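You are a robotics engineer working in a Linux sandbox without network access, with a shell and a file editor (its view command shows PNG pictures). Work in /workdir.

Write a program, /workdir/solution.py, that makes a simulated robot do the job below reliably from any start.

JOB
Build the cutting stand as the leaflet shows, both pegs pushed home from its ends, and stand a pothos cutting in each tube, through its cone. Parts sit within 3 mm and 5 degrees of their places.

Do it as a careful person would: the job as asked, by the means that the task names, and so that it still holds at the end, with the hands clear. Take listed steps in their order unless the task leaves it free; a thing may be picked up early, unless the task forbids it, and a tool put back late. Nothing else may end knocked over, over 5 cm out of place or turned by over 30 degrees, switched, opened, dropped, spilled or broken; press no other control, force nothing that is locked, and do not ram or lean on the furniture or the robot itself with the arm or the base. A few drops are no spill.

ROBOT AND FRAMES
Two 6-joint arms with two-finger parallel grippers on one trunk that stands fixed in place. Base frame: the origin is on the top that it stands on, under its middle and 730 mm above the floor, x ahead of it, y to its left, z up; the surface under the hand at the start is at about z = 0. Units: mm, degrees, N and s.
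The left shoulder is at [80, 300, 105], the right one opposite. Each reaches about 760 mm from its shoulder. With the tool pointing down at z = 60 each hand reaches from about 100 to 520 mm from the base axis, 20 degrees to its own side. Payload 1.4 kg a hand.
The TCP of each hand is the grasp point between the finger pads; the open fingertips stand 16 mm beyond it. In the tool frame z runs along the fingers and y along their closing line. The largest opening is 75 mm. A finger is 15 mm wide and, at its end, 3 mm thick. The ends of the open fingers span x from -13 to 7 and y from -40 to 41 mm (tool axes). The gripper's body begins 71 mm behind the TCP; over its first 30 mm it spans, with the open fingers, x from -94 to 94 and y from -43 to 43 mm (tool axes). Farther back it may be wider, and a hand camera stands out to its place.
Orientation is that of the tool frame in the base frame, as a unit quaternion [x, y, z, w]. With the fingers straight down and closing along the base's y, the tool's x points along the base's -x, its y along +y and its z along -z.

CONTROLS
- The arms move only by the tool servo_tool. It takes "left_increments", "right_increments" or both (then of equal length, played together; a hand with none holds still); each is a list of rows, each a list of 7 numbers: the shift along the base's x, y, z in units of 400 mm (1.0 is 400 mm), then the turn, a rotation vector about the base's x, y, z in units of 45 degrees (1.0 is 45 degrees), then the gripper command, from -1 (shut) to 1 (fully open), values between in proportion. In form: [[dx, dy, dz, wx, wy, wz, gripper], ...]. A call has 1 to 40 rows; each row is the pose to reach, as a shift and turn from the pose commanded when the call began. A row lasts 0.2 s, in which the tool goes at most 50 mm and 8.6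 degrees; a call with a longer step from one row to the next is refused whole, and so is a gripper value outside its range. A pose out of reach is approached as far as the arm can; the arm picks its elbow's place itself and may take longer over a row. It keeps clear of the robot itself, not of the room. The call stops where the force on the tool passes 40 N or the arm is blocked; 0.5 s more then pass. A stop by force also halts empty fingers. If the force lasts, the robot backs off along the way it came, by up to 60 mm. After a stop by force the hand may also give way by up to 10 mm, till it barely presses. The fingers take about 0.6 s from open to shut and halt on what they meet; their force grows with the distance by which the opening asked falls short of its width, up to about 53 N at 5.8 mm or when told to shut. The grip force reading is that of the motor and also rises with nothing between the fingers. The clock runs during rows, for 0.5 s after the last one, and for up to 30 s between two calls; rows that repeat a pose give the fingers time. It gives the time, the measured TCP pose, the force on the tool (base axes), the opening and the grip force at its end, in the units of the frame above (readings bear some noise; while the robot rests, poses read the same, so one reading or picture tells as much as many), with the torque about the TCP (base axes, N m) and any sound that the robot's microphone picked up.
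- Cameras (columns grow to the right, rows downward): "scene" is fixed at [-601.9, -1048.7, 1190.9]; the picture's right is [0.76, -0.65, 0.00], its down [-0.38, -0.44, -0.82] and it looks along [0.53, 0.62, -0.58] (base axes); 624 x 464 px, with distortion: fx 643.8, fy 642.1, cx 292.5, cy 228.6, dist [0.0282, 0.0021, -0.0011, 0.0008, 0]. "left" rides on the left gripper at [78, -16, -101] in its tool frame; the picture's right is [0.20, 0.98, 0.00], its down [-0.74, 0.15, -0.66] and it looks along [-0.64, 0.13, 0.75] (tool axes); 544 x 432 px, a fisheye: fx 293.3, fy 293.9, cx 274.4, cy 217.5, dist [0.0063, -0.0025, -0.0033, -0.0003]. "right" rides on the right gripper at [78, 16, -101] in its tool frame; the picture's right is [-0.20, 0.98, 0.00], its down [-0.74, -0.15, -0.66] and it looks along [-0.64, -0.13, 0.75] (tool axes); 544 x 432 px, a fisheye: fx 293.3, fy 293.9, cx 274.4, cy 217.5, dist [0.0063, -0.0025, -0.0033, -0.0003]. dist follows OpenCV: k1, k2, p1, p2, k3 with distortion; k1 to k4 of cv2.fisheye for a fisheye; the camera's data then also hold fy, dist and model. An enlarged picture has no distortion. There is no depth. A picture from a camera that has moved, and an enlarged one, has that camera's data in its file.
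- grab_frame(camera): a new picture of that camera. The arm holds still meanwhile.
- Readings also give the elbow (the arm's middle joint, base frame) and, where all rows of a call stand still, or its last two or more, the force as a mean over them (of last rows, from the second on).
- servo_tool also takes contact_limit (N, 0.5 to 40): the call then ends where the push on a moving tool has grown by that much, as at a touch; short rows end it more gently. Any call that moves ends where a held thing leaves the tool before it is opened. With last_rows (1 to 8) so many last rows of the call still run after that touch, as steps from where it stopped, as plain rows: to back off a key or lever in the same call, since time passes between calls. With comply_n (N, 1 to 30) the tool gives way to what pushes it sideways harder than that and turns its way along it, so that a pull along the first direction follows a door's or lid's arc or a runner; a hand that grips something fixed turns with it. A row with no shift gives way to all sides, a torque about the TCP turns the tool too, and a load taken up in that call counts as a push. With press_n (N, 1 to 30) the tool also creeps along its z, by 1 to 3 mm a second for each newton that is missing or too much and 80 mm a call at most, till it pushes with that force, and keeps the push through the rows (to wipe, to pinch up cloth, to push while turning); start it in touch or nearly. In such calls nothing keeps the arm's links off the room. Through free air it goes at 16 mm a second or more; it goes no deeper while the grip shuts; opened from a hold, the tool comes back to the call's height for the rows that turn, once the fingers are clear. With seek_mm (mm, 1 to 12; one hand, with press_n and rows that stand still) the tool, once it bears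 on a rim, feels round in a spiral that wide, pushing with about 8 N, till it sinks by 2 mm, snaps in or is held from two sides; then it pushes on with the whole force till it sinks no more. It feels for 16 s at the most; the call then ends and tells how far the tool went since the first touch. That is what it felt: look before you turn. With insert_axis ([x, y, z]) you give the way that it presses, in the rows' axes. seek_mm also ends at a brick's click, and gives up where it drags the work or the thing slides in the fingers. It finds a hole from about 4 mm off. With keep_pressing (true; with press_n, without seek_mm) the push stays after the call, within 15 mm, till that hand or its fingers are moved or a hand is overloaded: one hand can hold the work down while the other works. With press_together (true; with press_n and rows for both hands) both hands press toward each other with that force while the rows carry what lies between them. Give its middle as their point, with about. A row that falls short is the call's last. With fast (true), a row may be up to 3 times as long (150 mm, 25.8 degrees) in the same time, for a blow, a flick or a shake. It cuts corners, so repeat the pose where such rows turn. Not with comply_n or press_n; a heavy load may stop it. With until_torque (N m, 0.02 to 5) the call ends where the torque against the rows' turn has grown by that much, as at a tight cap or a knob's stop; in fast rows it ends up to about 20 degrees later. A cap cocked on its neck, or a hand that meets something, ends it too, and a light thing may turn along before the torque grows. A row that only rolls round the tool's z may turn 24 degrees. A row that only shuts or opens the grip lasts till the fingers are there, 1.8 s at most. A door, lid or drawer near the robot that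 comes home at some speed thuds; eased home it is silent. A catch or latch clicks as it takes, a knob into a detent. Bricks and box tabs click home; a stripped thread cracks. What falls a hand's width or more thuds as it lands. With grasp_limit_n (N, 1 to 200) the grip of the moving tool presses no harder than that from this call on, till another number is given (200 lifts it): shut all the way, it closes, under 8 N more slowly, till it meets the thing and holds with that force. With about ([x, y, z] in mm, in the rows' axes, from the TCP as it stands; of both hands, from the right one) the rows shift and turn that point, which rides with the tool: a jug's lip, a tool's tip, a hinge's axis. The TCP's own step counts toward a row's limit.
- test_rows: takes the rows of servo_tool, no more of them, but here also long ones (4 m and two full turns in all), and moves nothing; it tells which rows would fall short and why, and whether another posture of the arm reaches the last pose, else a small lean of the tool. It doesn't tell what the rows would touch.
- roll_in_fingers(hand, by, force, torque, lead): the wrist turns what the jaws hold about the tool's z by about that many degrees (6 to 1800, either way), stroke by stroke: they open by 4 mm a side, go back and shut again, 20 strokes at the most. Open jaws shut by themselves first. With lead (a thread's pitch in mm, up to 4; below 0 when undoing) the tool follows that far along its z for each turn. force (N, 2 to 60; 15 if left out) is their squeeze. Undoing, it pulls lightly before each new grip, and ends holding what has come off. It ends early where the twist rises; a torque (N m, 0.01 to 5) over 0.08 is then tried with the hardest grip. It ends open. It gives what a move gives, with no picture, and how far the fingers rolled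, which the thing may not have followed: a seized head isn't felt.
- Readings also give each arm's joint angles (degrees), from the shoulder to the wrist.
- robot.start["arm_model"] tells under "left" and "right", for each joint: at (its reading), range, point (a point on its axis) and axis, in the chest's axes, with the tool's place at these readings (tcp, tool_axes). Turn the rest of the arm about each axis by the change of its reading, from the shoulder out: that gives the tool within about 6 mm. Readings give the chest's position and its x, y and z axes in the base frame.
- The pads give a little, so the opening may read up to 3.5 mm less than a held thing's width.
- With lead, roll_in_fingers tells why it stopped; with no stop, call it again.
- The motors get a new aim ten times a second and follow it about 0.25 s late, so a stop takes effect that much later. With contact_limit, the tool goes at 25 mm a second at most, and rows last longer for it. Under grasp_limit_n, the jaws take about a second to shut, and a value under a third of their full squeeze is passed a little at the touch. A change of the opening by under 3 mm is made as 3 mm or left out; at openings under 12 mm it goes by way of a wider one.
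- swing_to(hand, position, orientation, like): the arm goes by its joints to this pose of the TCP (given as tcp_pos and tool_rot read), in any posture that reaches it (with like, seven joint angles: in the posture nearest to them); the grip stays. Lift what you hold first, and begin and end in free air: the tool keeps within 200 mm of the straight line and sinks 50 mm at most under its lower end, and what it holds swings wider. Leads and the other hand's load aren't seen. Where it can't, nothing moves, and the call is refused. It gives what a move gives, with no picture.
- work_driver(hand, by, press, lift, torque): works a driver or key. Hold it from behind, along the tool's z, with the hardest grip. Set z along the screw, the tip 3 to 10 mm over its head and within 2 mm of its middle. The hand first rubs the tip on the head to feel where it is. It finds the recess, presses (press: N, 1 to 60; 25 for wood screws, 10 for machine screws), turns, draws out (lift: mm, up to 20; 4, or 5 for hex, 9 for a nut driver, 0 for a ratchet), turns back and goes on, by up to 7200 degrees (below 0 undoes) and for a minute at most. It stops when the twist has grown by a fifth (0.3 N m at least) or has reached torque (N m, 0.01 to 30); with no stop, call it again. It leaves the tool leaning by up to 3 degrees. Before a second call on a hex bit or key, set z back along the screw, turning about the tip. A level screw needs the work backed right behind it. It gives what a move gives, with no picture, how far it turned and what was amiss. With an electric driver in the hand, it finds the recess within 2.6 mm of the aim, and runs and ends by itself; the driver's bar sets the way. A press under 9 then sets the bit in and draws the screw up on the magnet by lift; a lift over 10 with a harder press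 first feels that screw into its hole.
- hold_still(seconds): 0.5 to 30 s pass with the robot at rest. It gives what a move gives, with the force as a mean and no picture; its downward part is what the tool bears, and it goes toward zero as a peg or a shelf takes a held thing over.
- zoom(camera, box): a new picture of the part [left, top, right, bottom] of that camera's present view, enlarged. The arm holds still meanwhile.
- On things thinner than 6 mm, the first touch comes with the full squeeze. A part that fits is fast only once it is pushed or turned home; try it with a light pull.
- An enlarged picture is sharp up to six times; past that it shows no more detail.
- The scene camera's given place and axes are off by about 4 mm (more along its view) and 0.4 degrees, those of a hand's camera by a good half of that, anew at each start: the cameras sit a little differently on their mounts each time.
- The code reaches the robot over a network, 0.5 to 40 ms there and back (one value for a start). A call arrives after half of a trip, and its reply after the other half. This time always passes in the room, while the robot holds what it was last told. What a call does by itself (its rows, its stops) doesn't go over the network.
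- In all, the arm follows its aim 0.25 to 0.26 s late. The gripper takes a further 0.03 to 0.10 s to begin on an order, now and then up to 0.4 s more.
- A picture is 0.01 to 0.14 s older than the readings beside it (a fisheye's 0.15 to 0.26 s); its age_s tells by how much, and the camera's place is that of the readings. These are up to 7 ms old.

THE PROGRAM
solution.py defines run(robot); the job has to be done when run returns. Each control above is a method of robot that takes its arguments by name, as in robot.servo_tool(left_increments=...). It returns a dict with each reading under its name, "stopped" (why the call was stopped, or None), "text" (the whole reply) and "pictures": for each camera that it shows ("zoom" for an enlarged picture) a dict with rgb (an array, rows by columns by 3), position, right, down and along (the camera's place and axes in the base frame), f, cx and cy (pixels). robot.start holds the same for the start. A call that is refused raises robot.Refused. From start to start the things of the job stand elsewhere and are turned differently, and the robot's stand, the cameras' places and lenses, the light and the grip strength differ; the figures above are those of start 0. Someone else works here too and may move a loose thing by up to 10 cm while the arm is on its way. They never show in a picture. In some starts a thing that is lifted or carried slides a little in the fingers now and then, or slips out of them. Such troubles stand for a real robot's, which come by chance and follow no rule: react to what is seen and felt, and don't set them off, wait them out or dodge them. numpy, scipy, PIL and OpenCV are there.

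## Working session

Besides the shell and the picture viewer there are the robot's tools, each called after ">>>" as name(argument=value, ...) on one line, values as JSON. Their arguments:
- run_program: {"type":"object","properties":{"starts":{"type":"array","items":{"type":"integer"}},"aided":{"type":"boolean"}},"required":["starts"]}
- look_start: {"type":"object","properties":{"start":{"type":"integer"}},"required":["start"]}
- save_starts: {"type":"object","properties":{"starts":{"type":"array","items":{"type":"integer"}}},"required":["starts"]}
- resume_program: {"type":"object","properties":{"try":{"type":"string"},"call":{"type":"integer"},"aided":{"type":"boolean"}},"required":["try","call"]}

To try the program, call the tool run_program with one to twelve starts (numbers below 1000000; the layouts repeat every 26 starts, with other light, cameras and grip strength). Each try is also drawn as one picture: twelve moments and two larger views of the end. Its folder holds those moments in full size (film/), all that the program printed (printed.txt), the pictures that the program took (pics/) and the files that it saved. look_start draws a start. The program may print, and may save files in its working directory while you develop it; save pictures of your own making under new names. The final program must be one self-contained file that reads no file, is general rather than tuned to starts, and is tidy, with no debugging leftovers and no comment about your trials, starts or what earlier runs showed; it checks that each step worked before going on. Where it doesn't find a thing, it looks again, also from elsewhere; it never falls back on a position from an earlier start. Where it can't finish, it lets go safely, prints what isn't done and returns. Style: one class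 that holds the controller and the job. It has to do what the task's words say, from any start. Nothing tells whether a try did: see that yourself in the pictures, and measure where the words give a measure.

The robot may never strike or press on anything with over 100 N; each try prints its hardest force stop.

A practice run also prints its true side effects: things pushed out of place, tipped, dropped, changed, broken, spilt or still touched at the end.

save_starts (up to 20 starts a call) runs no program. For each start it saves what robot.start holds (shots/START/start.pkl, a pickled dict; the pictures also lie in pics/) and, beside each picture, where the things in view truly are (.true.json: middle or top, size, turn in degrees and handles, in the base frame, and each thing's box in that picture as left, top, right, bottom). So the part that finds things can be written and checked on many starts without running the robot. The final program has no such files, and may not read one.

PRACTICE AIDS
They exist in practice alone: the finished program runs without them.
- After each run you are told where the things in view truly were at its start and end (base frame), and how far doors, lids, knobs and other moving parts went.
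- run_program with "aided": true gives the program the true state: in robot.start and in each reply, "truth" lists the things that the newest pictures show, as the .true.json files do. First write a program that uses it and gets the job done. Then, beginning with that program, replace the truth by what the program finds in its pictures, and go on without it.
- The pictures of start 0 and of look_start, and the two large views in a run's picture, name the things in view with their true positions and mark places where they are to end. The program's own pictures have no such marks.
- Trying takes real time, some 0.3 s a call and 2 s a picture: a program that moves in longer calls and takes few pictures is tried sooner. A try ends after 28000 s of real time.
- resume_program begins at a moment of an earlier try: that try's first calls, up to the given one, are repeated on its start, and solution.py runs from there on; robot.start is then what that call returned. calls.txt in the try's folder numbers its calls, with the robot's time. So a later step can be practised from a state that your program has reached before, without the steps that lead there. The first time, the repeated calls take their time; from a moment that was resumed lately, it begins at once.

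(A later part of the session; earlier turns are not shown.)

```bash
cd /workdir && sed -n 1830,2260p core.py
```

```text
    def find_again(self, hand, thing):
        """Looks at a thing from where the hand is and notes where exactly it stands, if it is there."""
        if thing.host is self.board:
            self.find_stand([self.look(hand, self.round_seat(self.nearest_seat(thing)))])
        view = self.look(hand, corners(self.solids([thing])), 18)
        if thing.kind == 'cutting':
            if thing.views:
                T = self.sight(thing.views + [view, view], thing, thing.T, 1.5).T
                thing.T = T @ turn('z', -untwist(inverse(thing.T) @ T)[5])
            return bool(thing.views) and greenness([view], self.greens([view], thing), thing.T[None])[0] > 0.4
        found = self.sight([view], thing, thing.T, 7)
        seen = found.share > (0.35 if norm((found.T - thing.T)[:3, 3]) < 4 and thing.kind in ('tube', 'cone') else 0.45)
        if seen:
            self.note(thing, found.T)
        return seen

    def look_closely(self, thing, poses, album=None):
        """Looks from several sides whether a thing is near one of the poses, and notes it there; the album keeps the views."""
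        points, in_stand = corners(moved(SHAPES[thing.kind].solids, poses[0])), thing.host is self.board
        if in_stand:
            points = np.vstack([points, self.round_seat(self.nearest_seat(thing))[1::2]])
        views = self.close_views(points, 4 if thing.kind == 'cutting' else 3, self.blockers(thing), 35 if in_stand else 50)
        if not views:
            return False
        if album is not None:
            album += views
        if in_stand:
            self.find_stand(views)
        fits = [self.sight(views, thing, T, 5 if thing.kind == 'cutting' else 12) for T in poses]
        best = max(fits, key=lambda found: found.share)
        if thing.kind in STEPS and thing.kind != 'cutting' and best.share < 0.75:
            best = max([best] + [self.sight(views, thing, T, 12, FALLEN) for T in poses], key=lambda found: found.share - 0.1 * (found is not best))
        if best.share > (0.5 if thing.kind in STEPS else INVENTORY[thing.kind][2]):
            thing.views = views if thing.kind == 'cutting' else None
            self.note(thing, best.T)
        return not thing.lost

    def measured(self, thing):
        """Measures a lying cutting from close by, unless that has been done."""
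        if thing.kind == 'cutting' and not thing.views:
            thing.lost = True
            if not self.look_closely(thing, [thing.T]):
                raise RuntimeError('a cutting is not where it was')
        return True

    def search(self, thing, views, region):
        """Looks closely at the places where the views may show a thing, standing or fallen over, on the table or on another thing."""
        tops = {round(SHAPES[t.kind].level + t.T[2, 3]) for t in self.known() if t.kind in ('board', 'rack', 'block', 'rail')
                and self.gap(thing, moved(self.solids([t]), shift(z=-t.T[2, 3]))) < 50}
        small = thing.kind in TUMBLES
        guesses = [found for base in {0} | (tops if small else set()) for rest in [None] + rests(thing.kind)[1:]
                   for found in self.guesses(thing.kind, views, region, 1, rest, base) if found.share > 0.3]
        guesses = [found.T for found in sorted(guesses, key=lambda found: -found.share)]
        for _ in range(3):
            middles = [apply(T, SHAPES[thing.kind].solids[0].T[:3, 3]) for T in guesses]
            near = [norm(middle - middles[0]) < 35 for middle in middles]
            if guesses and self.look_closely(thing, [T for T, close in zip(guesses, near) if close][:5]):
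                return True
            guesses = [T for T, close in zip(guesses, near) if not close]
        return False

    def find_lost(self, thing):
        """Looks for a thing that is not as expected: at its place, where its host has got to, round that place, then all over the table."""
        self.begin_search()
        views = []
        if self.look_closely(thing, [thing.T], views):
            return
        host, thing.host = thing.host, None
        if host:
            host.lost, before = True, host.T
            self.find_lost(host)
            thing.T = host.T @ inverse(before) @ thing.T
            if norm((host.T - before)[:3, 3]) > 6 and self.look_closely(thing, [thing.T]):
                return
        body = corners(self.solids([thing]))[:, :2]
        for reach, count in ((130, 7), (260, 9), (2000, 25), (2000, 15)):
            region = np.maximum(body.min(0) - reach, TABLE[0]) // CELL * CELL, np.minimum(body.max(0) + reach, TABLE[1])
            views += self.scan(region, count, views)
            if self.search(thing, views, region):
                return
        raise RuntimeError(f'the {thing.kind} cannot be found')

    def sight_cutting_in_hand(self, hand, views, spread):
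        """The held cutting's pose in the tool frame, and how well the views bear that out."""
        thing, tool = self.arms[hand].held, self.tool(hand)
        pivot = axes(np.cross(tool[:3, 1], thing.T[:3, 2]), tool[:3, 1], thing.T[:3, 2], tool[:3, 3])
        maps = self.greens(views, thing)
        T = fit_cutting(views, maps, thing.T, pivot, np.array(spread), self.rng)[0]
        return Record(T=inverse(tool) @ T, share=green_share(views, maps, T) - 0.15)

    def note_grip(self, hand, found):
        arm = self.arms[hand]
        if found.share > 0.45:
            arm.grip, arm.held.T = found.T, self.tool(hand) @ found.T
        return found.share > 0.45

    def check_grip(self, hand):
        """Looks at what the hand holds and notes how it sits between the fingers; of a cutting, this tells only that it is there."""
        arm, tool = self.arms[hand], self.tool(hand)
        thing, form, blockers = arm.held, SHAPES[arm.held.kind], self.blockers(arm.held)
        body, spread = corners(self.solids([thing])), SWIVELLING if thing.kind == 'plate' else SLIDING
        view = self.look(hand, body, 12)
        if thing.kind == 'cutting':
            return self.sight_cutting_in_hand(hand, [view], (1, 0.5, 4, 0.5, 10, 12)).share > 0.45
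        fits = [locate_held(view, form, tool, arm.grip, 6, spread, blockers)]
        if fits[0].share < 0.7:
            view = self.look(hand, np.vstack([body, body - (0, 0, 50)]), 20)
            for slid in (0, 18, 36, 54):
                grip = shift(*-slid * tool[2, :3] * (1, 0, 1)) @ arm.grip
                fits.append(locate_held(view, form, tool, grip, 13, spread, blockers))
                fits[-1].share -= 0.04 + slid / 600
                if min(distance(s, np.zeros((1, 3))) for s in moved(form.solids, fits[-1].T)) > 16:
                    fits.pop()
        return self.note_grip(hand, max(fits, key=lambda found: found.share))

    def witness_grip(self, hand, views):
        """Notes how a thing sits between the fingers, as the other hand's views show it."""
        thing = self.arms[hand].held
        if thing.kind == 'cutting':
            return any(self.note_grip(hand, self.sight_cutting_in_hand(hand, views, spread)) for spread in ((3, 3, 4, 3, 7, 14), (4, 4, 14, 5, 25, 50)))
        found = locate(views, SHAPES[thing.kind], thing.T, 6, SEATED, self.blockers(thing))
        return self.note_grip(hand, Record(T=inverse(self.tool(hand)) @ found.T, share=found.share * min(found.count / 40, 1)))

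    def sight_seat(self, move, witnessed):
        """Measures the held part and the stand; where that is asked or the hand's own camera cannot see both, the other hand's does."""
        hand, kind, way = move.hand, move.thing.kind, ENTRIES[move.thing.kind]
        lookout = self.board.T @ way.lookout @ inverse(self.board.T) @ self.tool(hand, self.aim_at_seat(move, way.depth + 12))
        self.go_to(hand, lookout)
        self.settle(hand, lookout, tries=1)
        gripped = kind != 'cutting' and self.check_grip(hand)
        if gripped and not witnessed and self.find_stand([self.look(hand, self.round_seat(move.seat))]):
            return
        points = np.vstack([corners(self.solids([move.thing])), self.round_seat(move.seat)[1::2]])
        for _ in range(2):
            views = self.close_views(points, 3, self.blockers(move.thing), 35)
            if not views:
                raise RuntimeError(f'the other hand cannot look at the {kind}')
            gripped, stands = self.witness_grip(hand, views) or gripped, self.find_stand(views)
            if gripped and stands:
                break
        self.park(OTHER[hand])
        if not stands:
            self.board.lost = True
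            raise RuntimeError('the stand is not where it was')
        if not gripped:
            raise RuntimeError(f'the {kind} cannot be seen in the hand')

    # ------------------------------------------------------------ handling

    def hover(self, move, T):
        """Brings the open hand to where it begins its way to a grip at T."""
        self.set_fingers(move.hand, move.part.opening)
        self.go_to(move.hand, shift(*move.take.way) @ T)
        self.settle(move.hand, shift(*move.take.way) @ T, tries=1)

    def close_in(self, move, T):
        """Takes the open fingers round a thing; fingertips that belong on the table are set down on it."""
        hand, way = move.hand, unit(move.take.way)
        lowest = apply(T, hand_balls(hand, move.part.opening)[:, :3])[:, 2].min()
        for back, tolerance in ((20, 1.2), (7 if lowest < 2 else 0, 1.0)):
            self.glide(hand, shift(*back * way) @ T, 30)
            self.settle(hand, shift(*back * way) @ T, tolerance, tries=3)
        if lowest < 2:
            self.glide(hand, shift(z=-lowest - 2) @ T, 12)

    def holds(self, move):
        return self.arms[move.hand].opening > 1.5 and self.reply[move.hand + '_finger_force'] > 0.6

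    def holds_well(self, move):
        return self.holds(move) and -4.5 < self.arms[move.hand].opening - move.part.width < 2.5

    def pinch(self, hand):
        """Closes the fingers lightly on a stem.

        Under a force limit, the first touch would come with the full squeeze. So an opening just short of the stem's width is
        asked for, as often as it takes for the fingers to stop where they hold it.
        """
        for count in range(24):
            self.set_fingers(hand, 4.7 if count < 8 else 4.4, grasp_limit_n=200)
            force = self.reply[hand + '_finger_force']
            if force > np.interp(count, (7, 15), (3, 1.8)) or force < 0.6 and self.arms[hand].opening < 4.6:
                return
            self.set_fingers(hand, self.rng.uniform(8.5, 12))

    def take(self, move):
        hand, thing, part, arm = move.hand, move.thing, move.part, self.arms[move.hand]
        self.hover(move, thing.T @ move.grip)
        if not self.find_again(hand, thing):
            thing.lost = True
            raise RuntimeError(f'the {thing.kind} is not where it was')
        if thing.seat is not None:
            return
        thing.lost = True
        self.close_in(move, thing.T @ move.grip)
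        self.pinch(hand) if thing.kind == 'cutting' else self.set_fingers(hand, 0, grasp_limit_n=part.force)
        if not self.holds_well(move):
            self.let_go(hand, part.opening, move.take.way)
            raise RuntimeError(f'the fingers missed the {thing.kind}')
        off = untwist(inverse(self.tool(hand)) @ thing.T @ move.grip) * (1, 0, 1, 0, 1, 0)
        arm.held, arm.move, arm.grip = thing, move, twist(off) @ inverse(move.grip)
        thing.host, thing.views, thing.lost = None, None, False
        self.glide(hand, move.take.stations[-1] @ inverse(move.take.stations[0]) @ self.tool(hand))
        if not (self.check_grip(hand) or self.holds_well(move)):
            self.lose(hand)

    def let_go(self, hand, opening, way):
        self.arms[hand].held = None
        self.command(hand, np.tile(self.arms[hand].read, (2, 1)))
        self.set_fingers(hand, opening)
        self.glide(hand, shift(*way) @ self.tool(hand))
        self.settle(hand, self.tool(hand), tries=1)

    def release(self, move, T):
        """Lets go of a thing that should now rest at T, and looks whether it does."""
        thing = move.thing
        thing.T, thing.lost, thing.host = T, True, None if move.seat is None else self.board
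        self.let_go(move.hand, move.part.opening, move.leave.way)
        if thing.kind != 'cutting':
            self.find_again(move.hand, thing)
            thing.lost |= move.seat is not None and thing.seat is None and thing.kind != 'peg'

    def to_tool(self, move):
        """The tool's pose in the frame of the place that the held thing is to take; a cutting may take it with any roll."""
        T = move.turn @ inverse(self.arms[move.hand].grip)
        return turn('z', -untwist(T @ inverse(move.turn @ move.grip))[5]) @ T if move.thing.kind == 'cutting' else T

    def set_down(self, move):
        hand, place = move.hand, move.leave.stations[0]
        self.go_to(hand, move.leave.stations[-1] @ self.to_tool(move))
        self.check_grip(hand)
        T = place @ self.to_tool(move)
        self.glide(hand, shift(z=12) @ T)
        self.settle(hand, shift(z=12) @ T, 2)
        self.glide(hand, shift(z=-2) @ T, 15)
        move.thing.moves += 1
        self.release(move, toppled(move.thing.kind, place) @ move.turn)

    def put_away(self, hand):
        """Sets down a thing that could not be brought to where it was meant to go; if nowhere else, then where it came from."""
        arm = self.arms[hand]
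        move, thing = arm.move, arm.held
        self.back_out(move)
        part = Record(**{**vars(move.part), 'grips': inverse(arm.grip)[None], 'cost': np.zeros(1), 'symmetry': np.eye(4)[None]})
        takes = {h: Record(cost=np.array([0 if h == hand else np.inf]), turn=np.eye(4)[None], way=[move.take.way], stations=move.take.stations)
                 for h in SIDE}
        thing.T = move.take.stations[0].copy()
        moves = (self.places_for(thing, part, takes, rest) for rest in self.rests_for(thing))
        arm.move = next(filter(None, moves), Record(**{**vars(move), 'leave': move.take, 'turn': np.eye(4), 'seat': None}))
        self.set_down(arm.move)

    # ------------------------------------------------------------ fitting

    def aim_at_seat(self, move, gap, x=0.0, y=0.0, tilt=0.0, push_x=0.0, push_y=0.0, push=0.0):
        """The postures for the held part so far short of its seat, with its foot so far aside, so tilted and so pushed.

        x and y run away from the wrist. A part that is deep in its hole swings about the rim.
        """
        kind, way, to_tool = move.thing.kind, ENTRIES[move.thing.kind], self.to_tool(move)
        sx, sy = np.where((inverse(way.frame) @ move.turn @ move.grip)[:2, 2] < 0, -1, 1)
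        swing = np.degrees((way.depth - gap > 45) / np.maximum(way.depth - gap, 1))
        aside = shift(sx * x, sy * y) @ turn('y', sx * (way.tilt[0] * tilt - swing * x)) @ turn('x', sy * (swing * y - way.tilt[1] * tilt))
        force = np.stack(np.broadcast_arrays(sx * push_x, sy * push_y, -push), -1) @ (self.board.T @ move.seat @ way.frame)[:3, :3].T
        poses = self.before_seat(kind, move.seat, gap, aside) @ to_tool
        return self.pressing(move.hand, poses, apply(inverse(to_tool), way.foot).mean(0), force)

    def left_to_go(self, move):
        return self.offset(move.thing, move.seat)[0]

    def line_up(self, move, *aim):
        """Brings the held part, in free air, exactly before its seat."""
        self.follow(move.hand, self.aim_at_seat(move, *np.transpose([aim])), 40)
        foot = apply(inverse(self.to_tool(move)), ENTRIES[move.thing.kind].foot)
        self.settle(move.hand, self.tool(move.hand, self.aim_at_seat(move, *aim)), 1.2, foot)

    def feel_in(self, move, error):
        """Sets the held part on the rim of its seat and slides it to where it drops in."""
        hand, way = move.hand, ENTRIES[move.thing.kind]
        rim, (x, y) = way.depth, way.slides[0, :2] + error
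        self.line_up(move, rim + 10, x, y, 1)
        path = [(rim + 10, x, y, 1, 0, 0, 0), (rim - 1, x, y, 1, 0, 0, 0)]
        for gap, (dx, dy, push_x, push_y) in zip(np.linspace(rim - 1, rim - 3, len(way.slides)), way.slides):
            path.append((gap, dx + error[0], dy + error[1], 1, push_x, push_y, way.push))
        path.append((rim - 6, 0, 0, 0.3, 0, 0, way.push / 2))
        self.follow(hand, self.aim_at_seat(move, *np.transpose(path)), way.speed)
        self.wiggle(hand, self.aim_at_seat(move, rim - 7, push=way.push / 2))
        return self.left_to_go(move) < rim - 4

    def push_in(self, move):
        """Works a part that has found its seat in all the way, with more force where it sticks."""
        hand, kind, way = move.hand, move.thing.kind, ENTRIES[move.thing.kind]
        gaps = np.linspace(way.depth - 7, way.last, int(np.ceil((way.depth - 7 - way.last) / 20)) + 1)
        for start, goal in zip(gaps, gaps[1:]):
            self.wiggle(hand, self.aim_at_seat(move, np.linspace(start, goal, len(GENTLE))))
            for push in way.push * np.array([1, 2]):
                if self.left_to_go(move) > goal + (4 if goal > way.last else 1.5) or (goal == 0 and push == way.push):
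                    self.wiggle(hand, self.aim_at_seat(move, max(goal, self.left_to_go(move) - 3), push=push))
            if kind == 'rail':
                self.check_grip(hand)
        return self.left_to_go(move) < {'rail': 10, 'peg': 23}.get(kind, 3)

    def lower_in(self, move, error):
        """Lowers a round part into its seat and stirs it, under a light push, where it catches."""
        hand, way = move.hand, ENTRIES[move.thing.kind]
        gap = way.depth + 8
        self.line_up(move, gap, *error)
        for goal in (way.depth - 8, way.last) if move.thing.kind == 'tube' else (way.last,):
            self.follow(hand, self.aim_at_seat(move, np.linspace(gap, goal, 8)), 25)
            for k in range(13):
                x, y = min(k * 1.5, 2 + k / 4) * np.array([np.cos(1.3 * k), np.sin(1.3 * k)])
                self.wiggle(hand, self.aim_at_seat(move, max(goal, self.left_to_go(move) - 3), x, y, 0, x / 6, y / 6, way.push), GENTLE[5:])
                if self.left_to_go(move) < goal + way.leeway[0] - 0.5:
                    break
            else:
                return False
            gap = goal
        self.wiggle(hand, self.aim_at_seat(move, way.last, push=way.push / 2), GENTLE[7:])
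        return True

    def back_out(self, move):
        """Draws the held part out of its seat, if it is in or at it."""
        if move.seat is not None:
            (gap, aside), hover = self.offset(move.thing, move.seat), ENTRIES[move.thing.kind].depth + 12
            if gap < hover - 3 and aside < 40:
                out = (self.board.T @ move.seat @ ENTRIES[move.thing.kind].frame)[:3, 2]
                self.glide(move.hand, shift(*(hover - gap) * out) @ self.tool(move.hand), 25)

    def mount(self, move):
        kind, way = move.thing.kind, ENTRIES[move.thing.kind]
        for attempt in range(8):
            self.sight_seat(move, kind == 'rail' or attempt % 3 == 2)
            error = self.rng.normal(size=2) * min(attempt / 2, 1.2)
            if self.feel_in(move, error) and self.push_in(move) if len(way.slides) else self.lower_in(move, error):
                return self.release(move, self.before_seat(kind, move.seat, self.left_to_go(move) if kind == 'peg' else 0) @ move.turn)
            self.back_out(move)
        raise RuntimeError(f'the {kind} does not go into its seat')

    def squeeze_home(self, peg):
        """Squeezes a peg that sticks in its hole; the opening of the fingers tells whether its head has met the upright."""
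        seat = self.nearest_seat(peg)
        stations = (self.board.T @ seat)[None]
        ways = {hand: self.access(hand, peg, SQUEEZE, stations, SQUEEZE.symmetry, usable, self.stand()) for hand, usable in self.usable(SQUEEZE).items()}
        move = self.best_move(peg, SQUEEZE, ways, ways)
        if not move:
            raise RuntimeError('no hand can squeeze the peg home')
        hand, way = move.hand, unit(move.take.way)
        self.hover(move, self.board.T @ seat @ move.grip)
        self.find_stand([self.look(hand, self.round_seat(seat))])
        T, peg.lost = self.board.T @ seat @ shift(x=min(20 - self.offset(peg, seat)[0], 0)) @ move.grip, True
        self.glide(hand, shift(*8 * way) @ T)
        self.settle(hand, shift(*8 * way) @ T, 1.0)
        self.wiggle(hand, self.reach(hand, shift(*np.outer(way, np.linspace(8, 0, len(GENTLE)))) @ T))
        self.set_fingers(hand, 0, grasp_limit_n=200)
        self.set_fingers(hand, 0)
        home = abs(self.arms[hand].opening - SQUEEZE.width) < 1
        self.let_go(hand, SQUEEZE.opening, move.take.way)
        if not self.find_again(hand, peg):
            self.find_lost(peg)
        if home and peg.host is self.board:
            self.accept(peg)
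        if peg.seat is None:
            peg.mishaps += 1
            raise RuntimeError('the peg is not home yet')

    # ------------------------------------------------------------ the job

    def advance(self, kind):
        """Does the next thing that a step needs."""
        holding, lost = [hand for hand in SIDE if self.arms[hand].held], [t for t in self.things if t.lost]
        if holding:
            return self.put_away(holding[0])
        if not self.board:
            return self.survey()
        if lost:
            return self.find_lost(lost[0])
        if not self.loose(kind):
            return self.take_stock()
        self.searching = False
        for peg in self.loose('peg'):
            if peg.host is self.board:
                return self.squeeze_home(peg)
        move = self.next_move(kind, self.free_seats(kind))
        if not move:
            raise RuntimeError(f'no {kind} can be brought to its seat')
        move.thing.mishaps += 1
        self.take(move)
        if self.arms[move.hand].held:
            self.set_down(move) if move.seat is None else self.mount(move)
        move.thing.mishaps -= 1

    def step(self, kind):
        """Works at a step until all its seats are filled; False if troubles do not end."""
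        troubles = 0
        for _ in range(12 * len(STEPS[kind]) + 20):
            if not self.free_seats(kind) or troubles > 6 + 2 * len(STEPS[kind]):
                break
            try:
                self.advance(kind)
            except Exception as trouble:
                troubles += 1
                print(f'{kind}: {trouble}')
        return not self.free_seats(kind)

    def lay_down(self, hand):
        """Lowers what the hand holds until it bears on something, and lets go."""
        arm = self.arms[hand]
        a = self.solve(hand, shift(z=-np.arange(0, 600, 4)) @ self.tool(hand))
        a = a[:np.cumprod(self.slack(hand, a) > -1).sum()]
        gaps = self.clearance(hand, a, self.obstacles(hand), load=self.load(hand))
        self.follow(hand, a[:np.cumprod(gaps > 0).sum() + 1], 30)
        self.let_go(hand, arm.move.part.opening, (0, 0, HOVER))

    def finish(self):
        """Frees the hands and takes them clear of everything."""
        for hand, arm in self.arms.items():
            for action in (self.put_away, self.lay_down, self.park):
                try:
                    if arm.held or action == self.park:
                        action(hand)
                except Exception as trouble:
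                    print(trouble)

    def work(self):
        done = all(self.step(kind) for kind in STEPS)
        self.finish()
        left = [f'{len(self.free_seats(kind))} x {kind}' for kind in STEPS if self.free_seats(kind)]
        print('The stand is built and the cuttings stand in it.' if done else 'Not done: ' + ', '.join(left))


def run(robot):
    Builder(robot).work()
```

```bash
cd /workdir && cat dev_d.py && cat dev_b.py && cat dev.py && cat lg.sh
```

```text
DROPS = {182: [('tube', 4), ('cutting', 2)], 183: [('cone', 4), ('cutting', 1)], 185: [('tube', 3), ('cutting', 3)], 186: [('cone', 3), ('cutting', 4)],
         187: [('tube', 4), ('cutting', 4)], 189: [('cone', 4), ('cutting', 2)], 190: [('tube', 2), ('cutting', 3)], 191: [('cone', 2), ('cutting', 3)],
         193: [('tube', 4), ('cutting', 3)], 194: [('cone', 4), ('cutting', 4)]}
MAXTROUBLE = 12; MAXTIME = 5000
_go = Builder.go
def go(b, hand, goal):
    held = b.arms[hand].held
    done = b.__dict__.setdefault('dropped', [])
    key = held and (held.kind, len(STEPS[held.kind]) - len(b.free_seats(held.kind)) + 1)
    if held and key in DROPS.get(START, ()) and key not in done and b.arms[hand].move.seat is not None:
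        done.append(key); way = b.find_way(hand, goal)
        if way:
            share = np.random.default_rng(START + len(done)).uniform(0.05, 0.95); n = int(share * len(way[0])) + 1
            b.follow(hand, way[0][:n], np.clip(5 * way[1][:n], 45, 190))
            log('=== INJECT', key, f'{share:.2f}', fmt(held.T)); b.set_fingers(hand, min(b.arms[hand].opening + 7, 75))
    return _go(b, hand, goal)
Builder.go = go
def run(robot):
    b = begin(robot)
    try:
        b.work()
        log('=== END', [k for k in STEPS if b.free_seats(k)], 'sim', R.t, 'cpu', time.process_time())
    except Abort: pass

import sys, pickle, time, glob, re, traceback
np.set_printoptions(precision=1, suppress=True, linewidth=200)
LOG = open('log.txt', 'w', buffering=1); T0 = time.time()
START = int(re.search(r'start(\d+)', os.getcwd()).group(1)) if 'start' in os.getcwd() else -1
def log(*a): print(f'[{R.n} {time.time()-T0:.0f}s]', *a, file=LOG)
class Spy:
    def __init__(s, r): s.r, s.n, s.start, s.Refused, s.t = r, 0, r.start, r.Refused, r.start['time_s']
    def __getattr__(s, k):
        def f(**kw):
            try: rep = getattr(s.r, k)(**kw)
            except s.Refused as x: log('REFUSED', k, x, kw); raise
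            s.n += 1; before, s.t = s.t, rep.get('time_s', s.t)
            if k == 'servo_tool' and not rep.get('stopped') and s.t - before < 0.2 * len(next(iter(kw.values()))): log('REPLY SHORT', rep['text'])
            if rep.get('stopped') or 'press_n' in kw or 'sound' in rep: log('REPLY', k, 'tcp', rep.get('left_tcp_pos'), rep.get('right_tcp_pos'), {a: v for a, v in kw.items() if 'incr' not in a}, rep.get('stopped'), [l for l in rep['text'].split('\n') if not re.match(r'(left|right|chest|time_s)', l)])
            return rep
        return f
def checkpoint(b, tag):
    b.take_reply(b.robot.hold_still(seconds=0.5))
    pickle.dump((R.n, {k: v for k, v in b.__dict__.items() if k not in ('robot', 'scan')}), open(f'/workdir/state/{START}_{R.t:.1f}.pkl', 'wb'))
    log('CHECKPOINT', tag, 'call', R.n, f'{START}_{R.t:.1f}')
def fmt(T): return f'({T[0,3]:.1f},{T[1,3]:.1f},{T[2,3]:.1f} yaw {yaw_of(T):.1f} tilt {np.degrees(np.arccos(min(1,T[2,2]))):.1f})'
PIC = [0]
def save(view, items, tag):
    im = np.ascontiguousarray((view.image // 64).astype(np.uint8))
    for form, T, bl in items:
        if form is SHAPES['cutting']: cv2.polylines(im, [pixels(view, apply(inverse(view.C) @ T, CUTTING_OUTLINE)).astype(np.int32)], False, (255, 0, 0), 1); continue
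        for p in visible_edges(view, form, T, bl, 7)[1]: cv2.circle(im, (int(p[0]*16+.5), int(p[1]*16+.5)), 12, (255, 0, 0), -1, cv2.LINE_AA, 4)
    u = view.C[2, :2]; im = np.ascontiguousarray(np.rot90(im, int(np.round(np.arctan2(u[0], -u[1]) / np.pi * 2)) % 4))
    PIC[0] += 1; cv2.putText(im, f'{PIC[0]} c{R.n} {tag}', (4, 20), 0, .7, (255, 255, 0), 2)
    cv2.imwrite(f'v{PIC[0]:03d}_{tag.split()[0]}.jpg', im[..., ::-1])
def keep(tag, views, *args):
    V = [Record(**{**v.__dict__, 'image': cv2.imencode('.jpg', (v.image // 64).astype(np.uint8), [1, 97])[1]}) for v in views]
    pickle.dump((tag, R.n, V, args), open(f'k{PIC[0]:03d}.pkl', 'wb'))
_bf = best_fit
def best_fit(views, form, T, poses, scores, spread, blockers=()):
    r = _bf(views, form, T, poses, scores, spread, blockers)
    caller = sys._getframe(1).f_code.co_name
    if caller in ('locate', 'locate_along'):
        name = next((k for k, v in SHAPES.items() if v is form), 'stand')
        if 0 < len(views) < 5:
            for v in views: save(v, [(form, r.T, blockers)], f'{name} {r.share:.2f}')
            keep(caller, views, form if name == 'stand' else name, T, spread, blockers, r.T)
        log(caller, name, len(views), f'pic {PIC[0]} share {r.share:.2f} n {r.count}', 'moved', untwist(inverse(T) @ r.T), fmt(r.T))
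    return r
_held = locate_held
def locate_held(view, form, tool, grip, doubt, spread, blockers):
    r = _held(view, form, tool, grip, doubt, spread, blockers); save(view, [(form, tool @ r.T, blockers)], f'held {r.share:.2f}')
    keep('held', [view], next(k for k, v in SHAPES.items() if v is form), tool, grip, doubt, blockers, r.T)
    log('held', f'pic {PIC[0]} share {r.share:.2f} n {r.count}', 'slid', untwist(r.T @ inverse(grip)))
    return r
def wrap(name, show):
    f = getattr(Builder, name)
    def g(self, *a, **k):
        r = f(self, *a, **k); m = show(self, r, *a, **k)
        if m is not None: log(name, m)
        return r
    setattr(Builder, name, g)
wrap('settle', lambda b, r, h, T, tolerance=.7, points=((0, 0, 0),), **k: f'{r} {(apply(b.tool(h), points) - apply(T, points)).ravel()} rot {untwist(b.tool(h) @ inverse(T))[3:]}')
LAST = [None]
def once(m):
    if m != LAST[0]: LAST[0] = m; return m
wrap('left_to_go', lambda b, r, m: once(f'{r:.1f} {untwist(inverse(b.board.T @ m.seat) @ m.thing.T @ inverse(m.turn))} F {b.reply[m.hand + "_contact_force"]} w {b.arms[m.hand].opening}'))
for name in ('set_down', 'mount'): wrap(name, lambda b, r, m: f'=== {m.thing.kind}{m.thing.serial} ' + st(b, m.thing))
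def st(b, t): return f"{'SEATED' if t.seat is not None else 'LOST' if t.lost else 'loose'} host {t.host and t.host.kind} {fmt(t.T)}"
for name in ('find_lost', 'squeeze_home'): wrap(name, lambda b, r, t, *a: f'=== {t.kind}{t.serial} ' + st(b, t))
wrap('offset', lambda b, r, t, s: f'{t.kind}{t.serial} gap {r[0]:.1f} aside {r[1]:.1f}' if sys._getframe(2).f_code.co_name == 'host_of' and r[1] < 40 else None)
class Abort(BaseException): pass
TROUBLES = []; MAXTROUBLE = 6; MAXTIME = 5400
_adv = Builder.advance
def advance(self, kind):
    if self.board: checkpoint(self, kind)
    if time.time() - T0 > MAXTIME: print('abort: time'); raise Abort
    try: return _adv(self, kind)
    except (RuntimeError, R.Refused) as x:
        log('=== TROUBLE', x, [f.name for f in traceback.extract_tb(x.__traceback__)][2:]); TROUBLES.append(str(x))
        if len(TROUBLES) >= MAXTROUBLE or TROUBLES.count(str(x)) >= 3: print('abort:', TROUBLES); raise Abort
        raise
    except Exception: log(traceback.format_exc()); print('crash', traceback.format_exc().splitlines()[-1]); raise Abort
Builder.advance = advance
_take = Builder.take
def take(self, m): log(f'=== take {m.thing.kind}{m.thing.serial} ' + desc(self, m)); return _take(self, m)
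Builder.take = take
_fc = fit_cutting
def fit_cutting(views, maps, T, pivot, spread, rng, lying=False):
    r = _fc(views, maps, T, pivot, spread, rng, lying)
    if len(views) < 8:
        for v in views[-1:] if len(views) > 4 else views: save(v, [(SHAPES['cutting'], r[0], [])], f'cutting {r[1]:.2f}')
        keep('cutting', views, T, pivot, spread, r)
        log('fit_cutting', len(views), f'pic {PIC[0]} score {r[1]:.2f}', untwist(inverse(pivot) @ r[0] @ inverse(T) @ pivot), fmt(r[0]))
    return r
wrap('set_fingers', lambda b, r, h, o, **k: f'{h} {o} -> {b.arms[h].opening} force {b.reply[h + "_finger_force"]}')
wrap('go', lambda b, r, h, a: None if r else f'FAILED {h} {a}')
def desc(b, m):
    G = m.grip; T = m.thing.T @ G; f = [i for i, p in enumerate(GRIPS[m.thing.kind]) if p is m.part]
    return f"{fmt(m.thing.T)} {m.hand}{f} cost {m.cost:.1f} {'seat %.0f' % m.seat[0,3] if m.seat is not None else 'RELAY ' + fmt(m.leave.stations[0])} tcp {G[:3,3].round()} lean {np.degrees(np.arccos(-G[2,2])):.0f} a {b.solve(m.hand,T).round()}"
def chart(b, views):
    c = overhead(views, 8, TABLE, [])
    im = np.clip(np.exp(c[..., :1] + c[..., 1:2] * np.array([.5, 0, -.5]) + c[..., 2:3] * np.array([-.3, .7, -.3])) * 1.6, 0, 255).astype(np.uint8)
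    for t in b.things:
        for s in moved(SHAPES[t.kind].solids, t.T):
            cv2.polylines(im, [cv2.convexHull(((corners([s])[:, :2] - TABLE[0]) / CELL)[:, ::-1].astype(np.int32))], True, (255, 0, 0), 1)
    cv2.imwrite('map.png', im[::-1, ::-1, ::-1])
def begin(robot):
    global R
    R = Spy(robot)
    if robot.start['time_s'] < 1: return Builder(R)
    else:
        b = Builder.__new__(Builder); b.robot = R
        f = min(glob.glob(f'/workdir/state/{START}_*.pkl'), key=lambda f: abs(float(f[:-4].split('_')[-1]) - R.t))
        R.n, d = pickle.load(open(f, 'rb')); b.__dict__.update(d); log('resumed', f, R.t)
    return b
_stock = Builder.take_stock
def take_stock(b):
    V = []; sc = b.scan
    def scan(*a): v = sc(*a); V.extend(v); log('scan', len(v), [k for k in INVENTORY if b.missing(k)]); return v
    b.scan = scan
    try: _stock(b)
    finally: del b.scan
    chart(b, V); keep('survey', V); os.rename(f'k{PIC[0]:03d}.pkl', 'survey.pkl')
    for t in b.things: log(t.serial, t.kind, fmt(t.T))
    log('=== missing', [k for k in INVENTORY if b.missing(k)], 'cpu', time.process_time())
Builder.take_stock = take_stock
_search = Builder.search
def search(b, thing, views, region):
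    PIC[0] += 1; keep('search', views, thing.serial, region); log('search', f'k{PIC[0]:03d}', len(views), region); return _search(b, thing, views, region)
Builder.search = search
_gs = green_share
def green_share(views, maps, T):
    r = _gs(views, maps, T); log('green_share', f'{r:.2f} marks', int(green_marks(views, maps, T[None])[1][0] @ CUTTING_MARKS[:, 3].clip(0))); return r
_wa = warmth
def warmth(views, form, T, blockers):
    r = _wa(views, form, T, blockers); log('warmth', f'{r:.2f}'); return r
#!/bin/bash
# lg.sh RUN_start from to [width] [exclude-regex]
awk -v a=$2 -v b=$3 '{n=substr($1,2)+0} n>=a && n<=b' /workdir/runs/$1/log.txt | grep -v -E "CHECKPOINT|${5:-^$}" | sed -E 's/^\[([0-9]+) [0-9]+s\]/\1/; s/  +/ /g' | cut -c1-${4:-150}
```

```bash
cd /workdir && for s in 182 185 187 190; do echo "--- $s"; grep -E "===|FAILED|REFUSED|REPLY|INJECT" runs/035_start$s/log.txt | cut -c1-170 | tail -22; done
```

```text
--- 182
[393 997s] squeeze_home === peg15 SEATED host board (381.8,284.6,101.1 yaw -89.6 tilt 0.1)
[394 998s] === take peg14 (163.1,-135.9,0.3 yaw 171.6 tilt 0.0) left[0] cost 6.7 seat 174 tcp [-9. -0. 17.] lean 42 a [-85.  35.  87.  47. -40. -73.]
[395 1001s] go FAILED left [-89.2  32.7  82.   57.4 -40.5 -78. ]
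[395 1001s] === TROUBLE the left arm finds no free way ['take', 'take', 'hover', 'go_to']
[396 1003s] === take peg14 (163.1,-135.9,0.3 yaw 171.6 tilt 0.0) left[0] cost 7.0 seat 174 tcp [-9. -0. 17.] lean 35 a [-83.  36.  84.  50. -33. -71.]
[430 1106s] mount === peg14 loose host board (382.8,-73.6,101.8 yaw 90.5 tilt 0.5)
[449 1151s] squeeze_home === peg14 SEATED host board (383.6,-65.1,100.9 yaw 90.3 tilt 0.0)
[450 1152s] === take plate9 (461.6,-299.0,12.0 yaw -92.2 tilt 0.0) right[0] cost 4.9 seat 0 tcp [-0. -8. 31.] lean 54 a [  1.   1. 139. -14.   3.   2.]
[514 1365s] mount === plate9 SEATED host board (347.9,109.3,14.7 yaw -90.0 tilt 0.1)
[515 1367s] === take tube19 (176.7,308.7,-0.0 yaw 0.0 tilt 0.1) right[0] cost 4.9 seat 108 tcp [ -0.  -4. 101.] lean 50 a [ 77.  46.  58.  27. -11.  -8.]
[548 1451s] mount === tube19 SEATED host board (384.0,1.1,18.1 yaw -89.8 tilt 0.1)
[549 1453s] === take tube17 (247.9,319.8,0.0 yaw 0.0 tilt 0.0) left[0] cost 3.9 seat 36 tcp [ -2.  -1. 102.] lean 30 a [ -1. -35. 136.  54. -15. -28.]
[580 1532s] mount === tube17 SEATED host board (383.3,73.5,17.9 yaw -89.6 tilt 0.0)
[581 1533s] === take tube16 (367.0,398.0,0.1 yaw -0.0 tilt 0.1) left[0] cost 3.4 seat -36 tcp [ -2.  -1. 102.] lean 30 a [ 18.  -6. 118.  38.   1.   3.]
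[614 1614s] mount === tube16 SEATED host board (382.5,145.1,17.9 yaw -89.6 tilt 0.0)
[615 1615s] === take tube18 (511.5,523.9,-1.1 yaw -0.0 tilt 0.2) left[0] cost 3.7 seat -108 tcp [ -2.  -1. 102.] lean 30 a [26. 35. 67. 49. -2. -3.]
[630 1643s] === INJECT ('tube', 4) 0.91 (382.2,215.7,142.7 yaw -44.8 tilt 0.3)
[632 1645s] === TROUBLE the tube slipped out of the left hand ['g', 'mount', 'sight_seat', 'go_to', 'go', 'g', 'set_fingers', 'command', 'lose']
[651 1683s] find_lost === board1 loose host None (381.6,109.6,0.3 yaw -89.6 tilt 0.1)
[918 2334s] === TROUBLE the tube cannot be found ['g', 'find_lost']
[1220 3037s] === TROUBLE the tube cannot be found ['g', 'find_lost']
[1513 3645s] === TROUBLE the tube cannot be found ['g', 'find_lost']
--- 185
[352 945s] squeeze_home === peg14 SEATED host board (426.9,-79.1,100.5 yaw -88.0 tilt 0.1)
[353 966s] === take peg15 (431.7,-625.7,0.3 yaw -120.0 tilt 0.0) right[0] cost 13.0 RELAY (302.2,-414.9,0.0 yaw -79.2 tilt 0.0) tcp [-20.   0.  20.] lean 28 a [-34.  55. 
[378 1030s] set_down === peg15 loose host None (302.9,-418.8,0.3 yaw -80.0 tilt 0.0)
[379 1032s] === take peg15 (302.9,-418.8,0.3 yaw -80.0 tilt 0.0) right[0] cost 6.8 seat 174 tcp [-10.   0.  20.] lean 21 a [-38.  25. 106.  65. -13.  40.]
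[422 1176s] mount === peg15 loose host board (439.8,-449.9,100.8 yaw 92.2 tilt 0.4)
[440 1217s] squeeze_home === peg15 SEATED host board (438.6,-428.3,100.6 yaw 92.1 tilt 0.1)
[441 1218s] === take plate9 (509.3,-682.6,11.9 yaw -86.7 tilt 0.0) right[0] cost 5.0 seat 0 tcp [-0. -8. 31.] lean 54 a [-49.  49.  66.  26. -39. -38.]
[475 1318s] mount === plate9 SEATED host board (397.2,-254.9,14.3 yaw -87.9 tilt 0.1)
[476 1322s] === take tube18 (191.8,-120.7,-0.0 yaw -0.0 tilt 0.0) right[0] cost 3.5 seat 108 tcp [ -2.  -2. 102.] lean 30 a [ 55. -29. 134.  46.   4.   9.]
[508 1406s] mount === tube18 SEATED host board (436.3,-362.0,17.5 yaw -87.7 tilt 0.1)
[509 1409s] === take tube17 (128.0,-44.3,-0.0 yaw 0.0 tilt 0.1) right[0] cost 3.4 seat 36 tcp [ -1.  -2. 102.] lean 30 a [ 74. -20. 129.  41.  -2.  -1.]
[540 1493s] mount === tube17 SEATED host board (433.6,-289.7,17.6 yaw -87.8 tilt 0.1)
[541 1494s] === take tube16 (416.0,252.9,0.2 yaw 0.0 tilt 0.0) right[0] cost 5.2 seat -36 tcp [ -2.  -4. 100.] lean 60 a [56. 49. 60. 11. -4. -1.]
[558 1527s] === INJECT ('tube', 3) 0.54 (494.5,-23.7,148.1 yaw -23.5 tilt 0.4)
[560 1530s] === TROUBLE the tube slipped out of the right hand ['g', 'mount', 'sight_seat', 'go_to', 'go', 'g', 'set_fingers', 'command', 'lose']
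[870 2387s] === TROUBLE the tube cannot be found ['g', 'find_lost']
[974 2680s] find_lost === tube16 loose host None (489.4,-39.2,15.2 yaw -88.2 tilt 89.7)
[975 2682s] === take tube19 (646.9,280.2,-0.9 yaw 0.0 tilt 0.1) left[0] cost 4.8 seat -108 tcp [ -4.   0. 101.] lean 50 a [-2. 37. 73. 20. -2. -2.]
[1011 2789s] mount === tube19 SEATED host board (428.9,-145.8,17.9 yaw -88.0 tilt 0.1)
[1012 2791s] === TROUBLE no tube can be brought to its seat []
[1013 2793s] === TROUBLE no tube can be brought to its seat []
[1014 2795s] === TROUBLE no tube can be brought to its seat []
--- 187
[359 927s] mount === rail5 SEATED host board (394.4,-32.4,86.1 yaw -93.6 tilt 0.1)
[360 929s] === take peg15 (332.0,-298.5,-0.2 yaw -2.6 tilt 0.0) right[0] cost 5.4 seat 174 tcp [-16.   0.  18.] lean 14 a [  1.  -1. 131.  37.   1.   3.]
[389 1003s] mount === peg15 loose host board (381.5,-224.4,100.5 yaw 86.0 tilt 0.2)
[406 1042s] squeeze_home === peg15 SEATED host board (382.6,-207.3,100.4 yaw 86.4 tilt 0.1)
[407 1043s] === take peg14 (224.3,239.1,0.1 yaw -49.7 tilt 0.0) right[0] cost 6.7 seat -174 tcp [-5. -0. 17.] lean 49 a [ 64.  56.  54.  45. -44. -56.]
[443 1153s] mount === peg14 loose host board (406.0,150.0,100.9 yaw -93.4 tilt 0.8)
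[461 1192s] squeeze_home === peg14 SEATED host board (406.5,143.0,100.6 yaw -93.5 tilt 0.1)
[462 1193s] === take plate9 (524.5,-444.6,11.8 yaw -70.7 tilt 0.1) right[0] cost 8.4 seat 0 tcp [-0. -8. 34.] lean 50 a [-26.  24. 103.  13. -33. -33.]
[497 1306s] mount === plate9 SEATED host board (358.8,-29.0,13.8 yaw -93.9 tilt 0.1)
[498 1310s] === take tube16 (182.2,99.4,0.0 yaw -0.0 tilt 0.1) right[0] cost 3.4 seat 108 tcp [ -1.  -2. 102.] lean 30 a [73. 14. 97. 40. -1. -2.]
[527 1395s] mount === tube16 SEATED host board (387.0,-140.5,17.8 yaw -93.6 tilt 0.0)
[528 1396s] === take tube18 (150.0,245.2,0.1 yaw 0.0 tilt 0.1) right[0] cost 4.7 seat 36 tcp [ -0.  -4. 101.] lean 50 a [78. 29. 86. 16. -9. -7.]
[560 1487s] mount === tube18 SEATED host board (391.9,-68.9,17.9 yaw -93.7 tilt 0.1)
[561 1489s] === take tube17 (583.2,282.9,-0.1 yaw -0.0 tilt 0.2) left[0] cost 3.9 seat -36 tcp [ -3.   0. 102.] lean 40 a [-2. 31. 79. 31. -2. -2.]
[595 1583s] mount === tube17 SEATED host board (397.8,4.8,17.9 yaw -93.6 tilt 0.0)
[596 1583s] === take tube19 (689.5,331.7,-0.0 yaw 0.0 tilt 0.0) left[0] cost 4.8 seat -108 tcp [ -4.   0. 101.] lean 50 a [ 3. 51. 51. 29.  2.  2.]
[612 1614s] === INJECT ('tube', 4) 0.14 (656.1,329.6,101.8 yaw 0.3 tilt 2.1)
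[614 1616s] === TROUBLE the tube slipped out of the left hand ['g', 'mount', 'sight_seat', 'go_to', 'go', 'g', 'set_fingers', 'command', 'lose']
[866 2070s] find_lost === tube19 loose host None (694.7,820.2,14.9 yaw 48.7 tilt 89.2)
[867 2073s] === TROUBLE no tube can be brought to its seat []
[868 2077s] === TROUBLE no tube can be brought to its seat []
[869 2080s] === TROUBLE no tube can be brought to its seat []
--- 190
[469 1160s] squeeze_home === peg14 SEATED host board (349.9,186.0,100.8 yaw -87.6 tilt 0.1)
[470 1162s] === take peg15 (220.0,-203.9,1.2 yaw -120.5 tilt 0.0) right[0] cost 6.2 seat 174 tcp [-15.   0.  18.] lean 7 a [ 39.   6. 125.  56.   2. -20.]
[502 1258s] mount === peg15 loose host board (365.4,-179.1,102.1 yaw 92.4 tilt 0.4)
[518 1291s] squeeze_home === peg15 SEATED host board (363.7,-163.8,100.7 yaw 92.5 tilt 0.1)
[519 1293s] === take plate9 (463.2,-377.4,10.6 yaw -90.3 tilt 0.3) right[0] cost 4.7 seat 0 tcp [-0. -8. 31.] lean 56 a [-15.   3. 139. -17. -12.  -8.]
[548 1383s] mount === plate9 SEATED host board (321.2,10.2,13.8 yaw -88.0 tilt 0.0)
[549 1387s] === take tube16 (267.8,119.5,0.1 yaw -0.0 tilt 0.1) right[0] cost 3.5 seat 108 tcp [ -1.  -2. 102.] lean 30 a [64. 26. 81. 44.  2.  4.]
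[582 1468s] mount === tube16 SEATED host board (360.6,-97.5,17.8 yaw -87.4 tilt 0.1)
[583 1469s] === take tube19 (607.7,339.9,-0.3 yaw 0.0 tilt 0.1) left[0] cost 4.0 seat 36 tcp [ -3.   0. 102.] lean 40 a [ 5. 37. 69. 35.  3.  4.]
[600 1508s] === INJECT ('tube', 2) 0.93 (347.6,-17.8,158.1 yaw -42.5 tilt 4.3)
[602 1510s] === TROUBLE the tube slipped out of the left hand ['g', 'mount', 'sight_seat', 'go_to', 'go', 'g', 'set_fingers', 'command', 'lose']
[621 1545s] find_lost === board1 loose host None (356.0,9.7,0.3 yaw -87.7 tilt 0.2)
[925 2314s] === TROUBLE the tube cannot be found ['g', 'find_lost']
[1218 2992s] === TROUBLE the tube cannot be found ['g', 'find_lost']
[1324 3222s] find_lost === tube19 loose host None (512.9,218.6,16.9 yaw -87.8 tilt 89.6)
[1325 3225s] === take tube17 (360.3,393.6,-0.1 yaw 0.0 tilt 0.1) left[0] cost 3.4 seat -36 tcp [ -2.  -1. 102.] lean 30 a [ 17.  -8. 120.  39.   1.   2.]
[1353 3290s] mount === tube17 SEATED host board (355.5,45.9,17.7 yaw -87.6 tilt 0.1)
[1354 3291s] === take tube18 (292.5,474.9,-0.1 yaw 0.0 tilt 0.0) left[0] cost 3.4 seat -108 tcp [ -2.  -1. 102.] lean 30 a [ 37. -13. 124.  40.   3.   7.]
[1385 3358s] mount === tube18 SEATED host board (351.8,117.6,18.0 yaw -87.8 tilt 0.1)
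[1386 3360s] === TROUBLE no tube can be brought to its seat []
[1387 3362s] === TROUBLE no tube can be brought to its seat []
[1388 3365s] === TROUBLE no tube can be brought to its seat []
```

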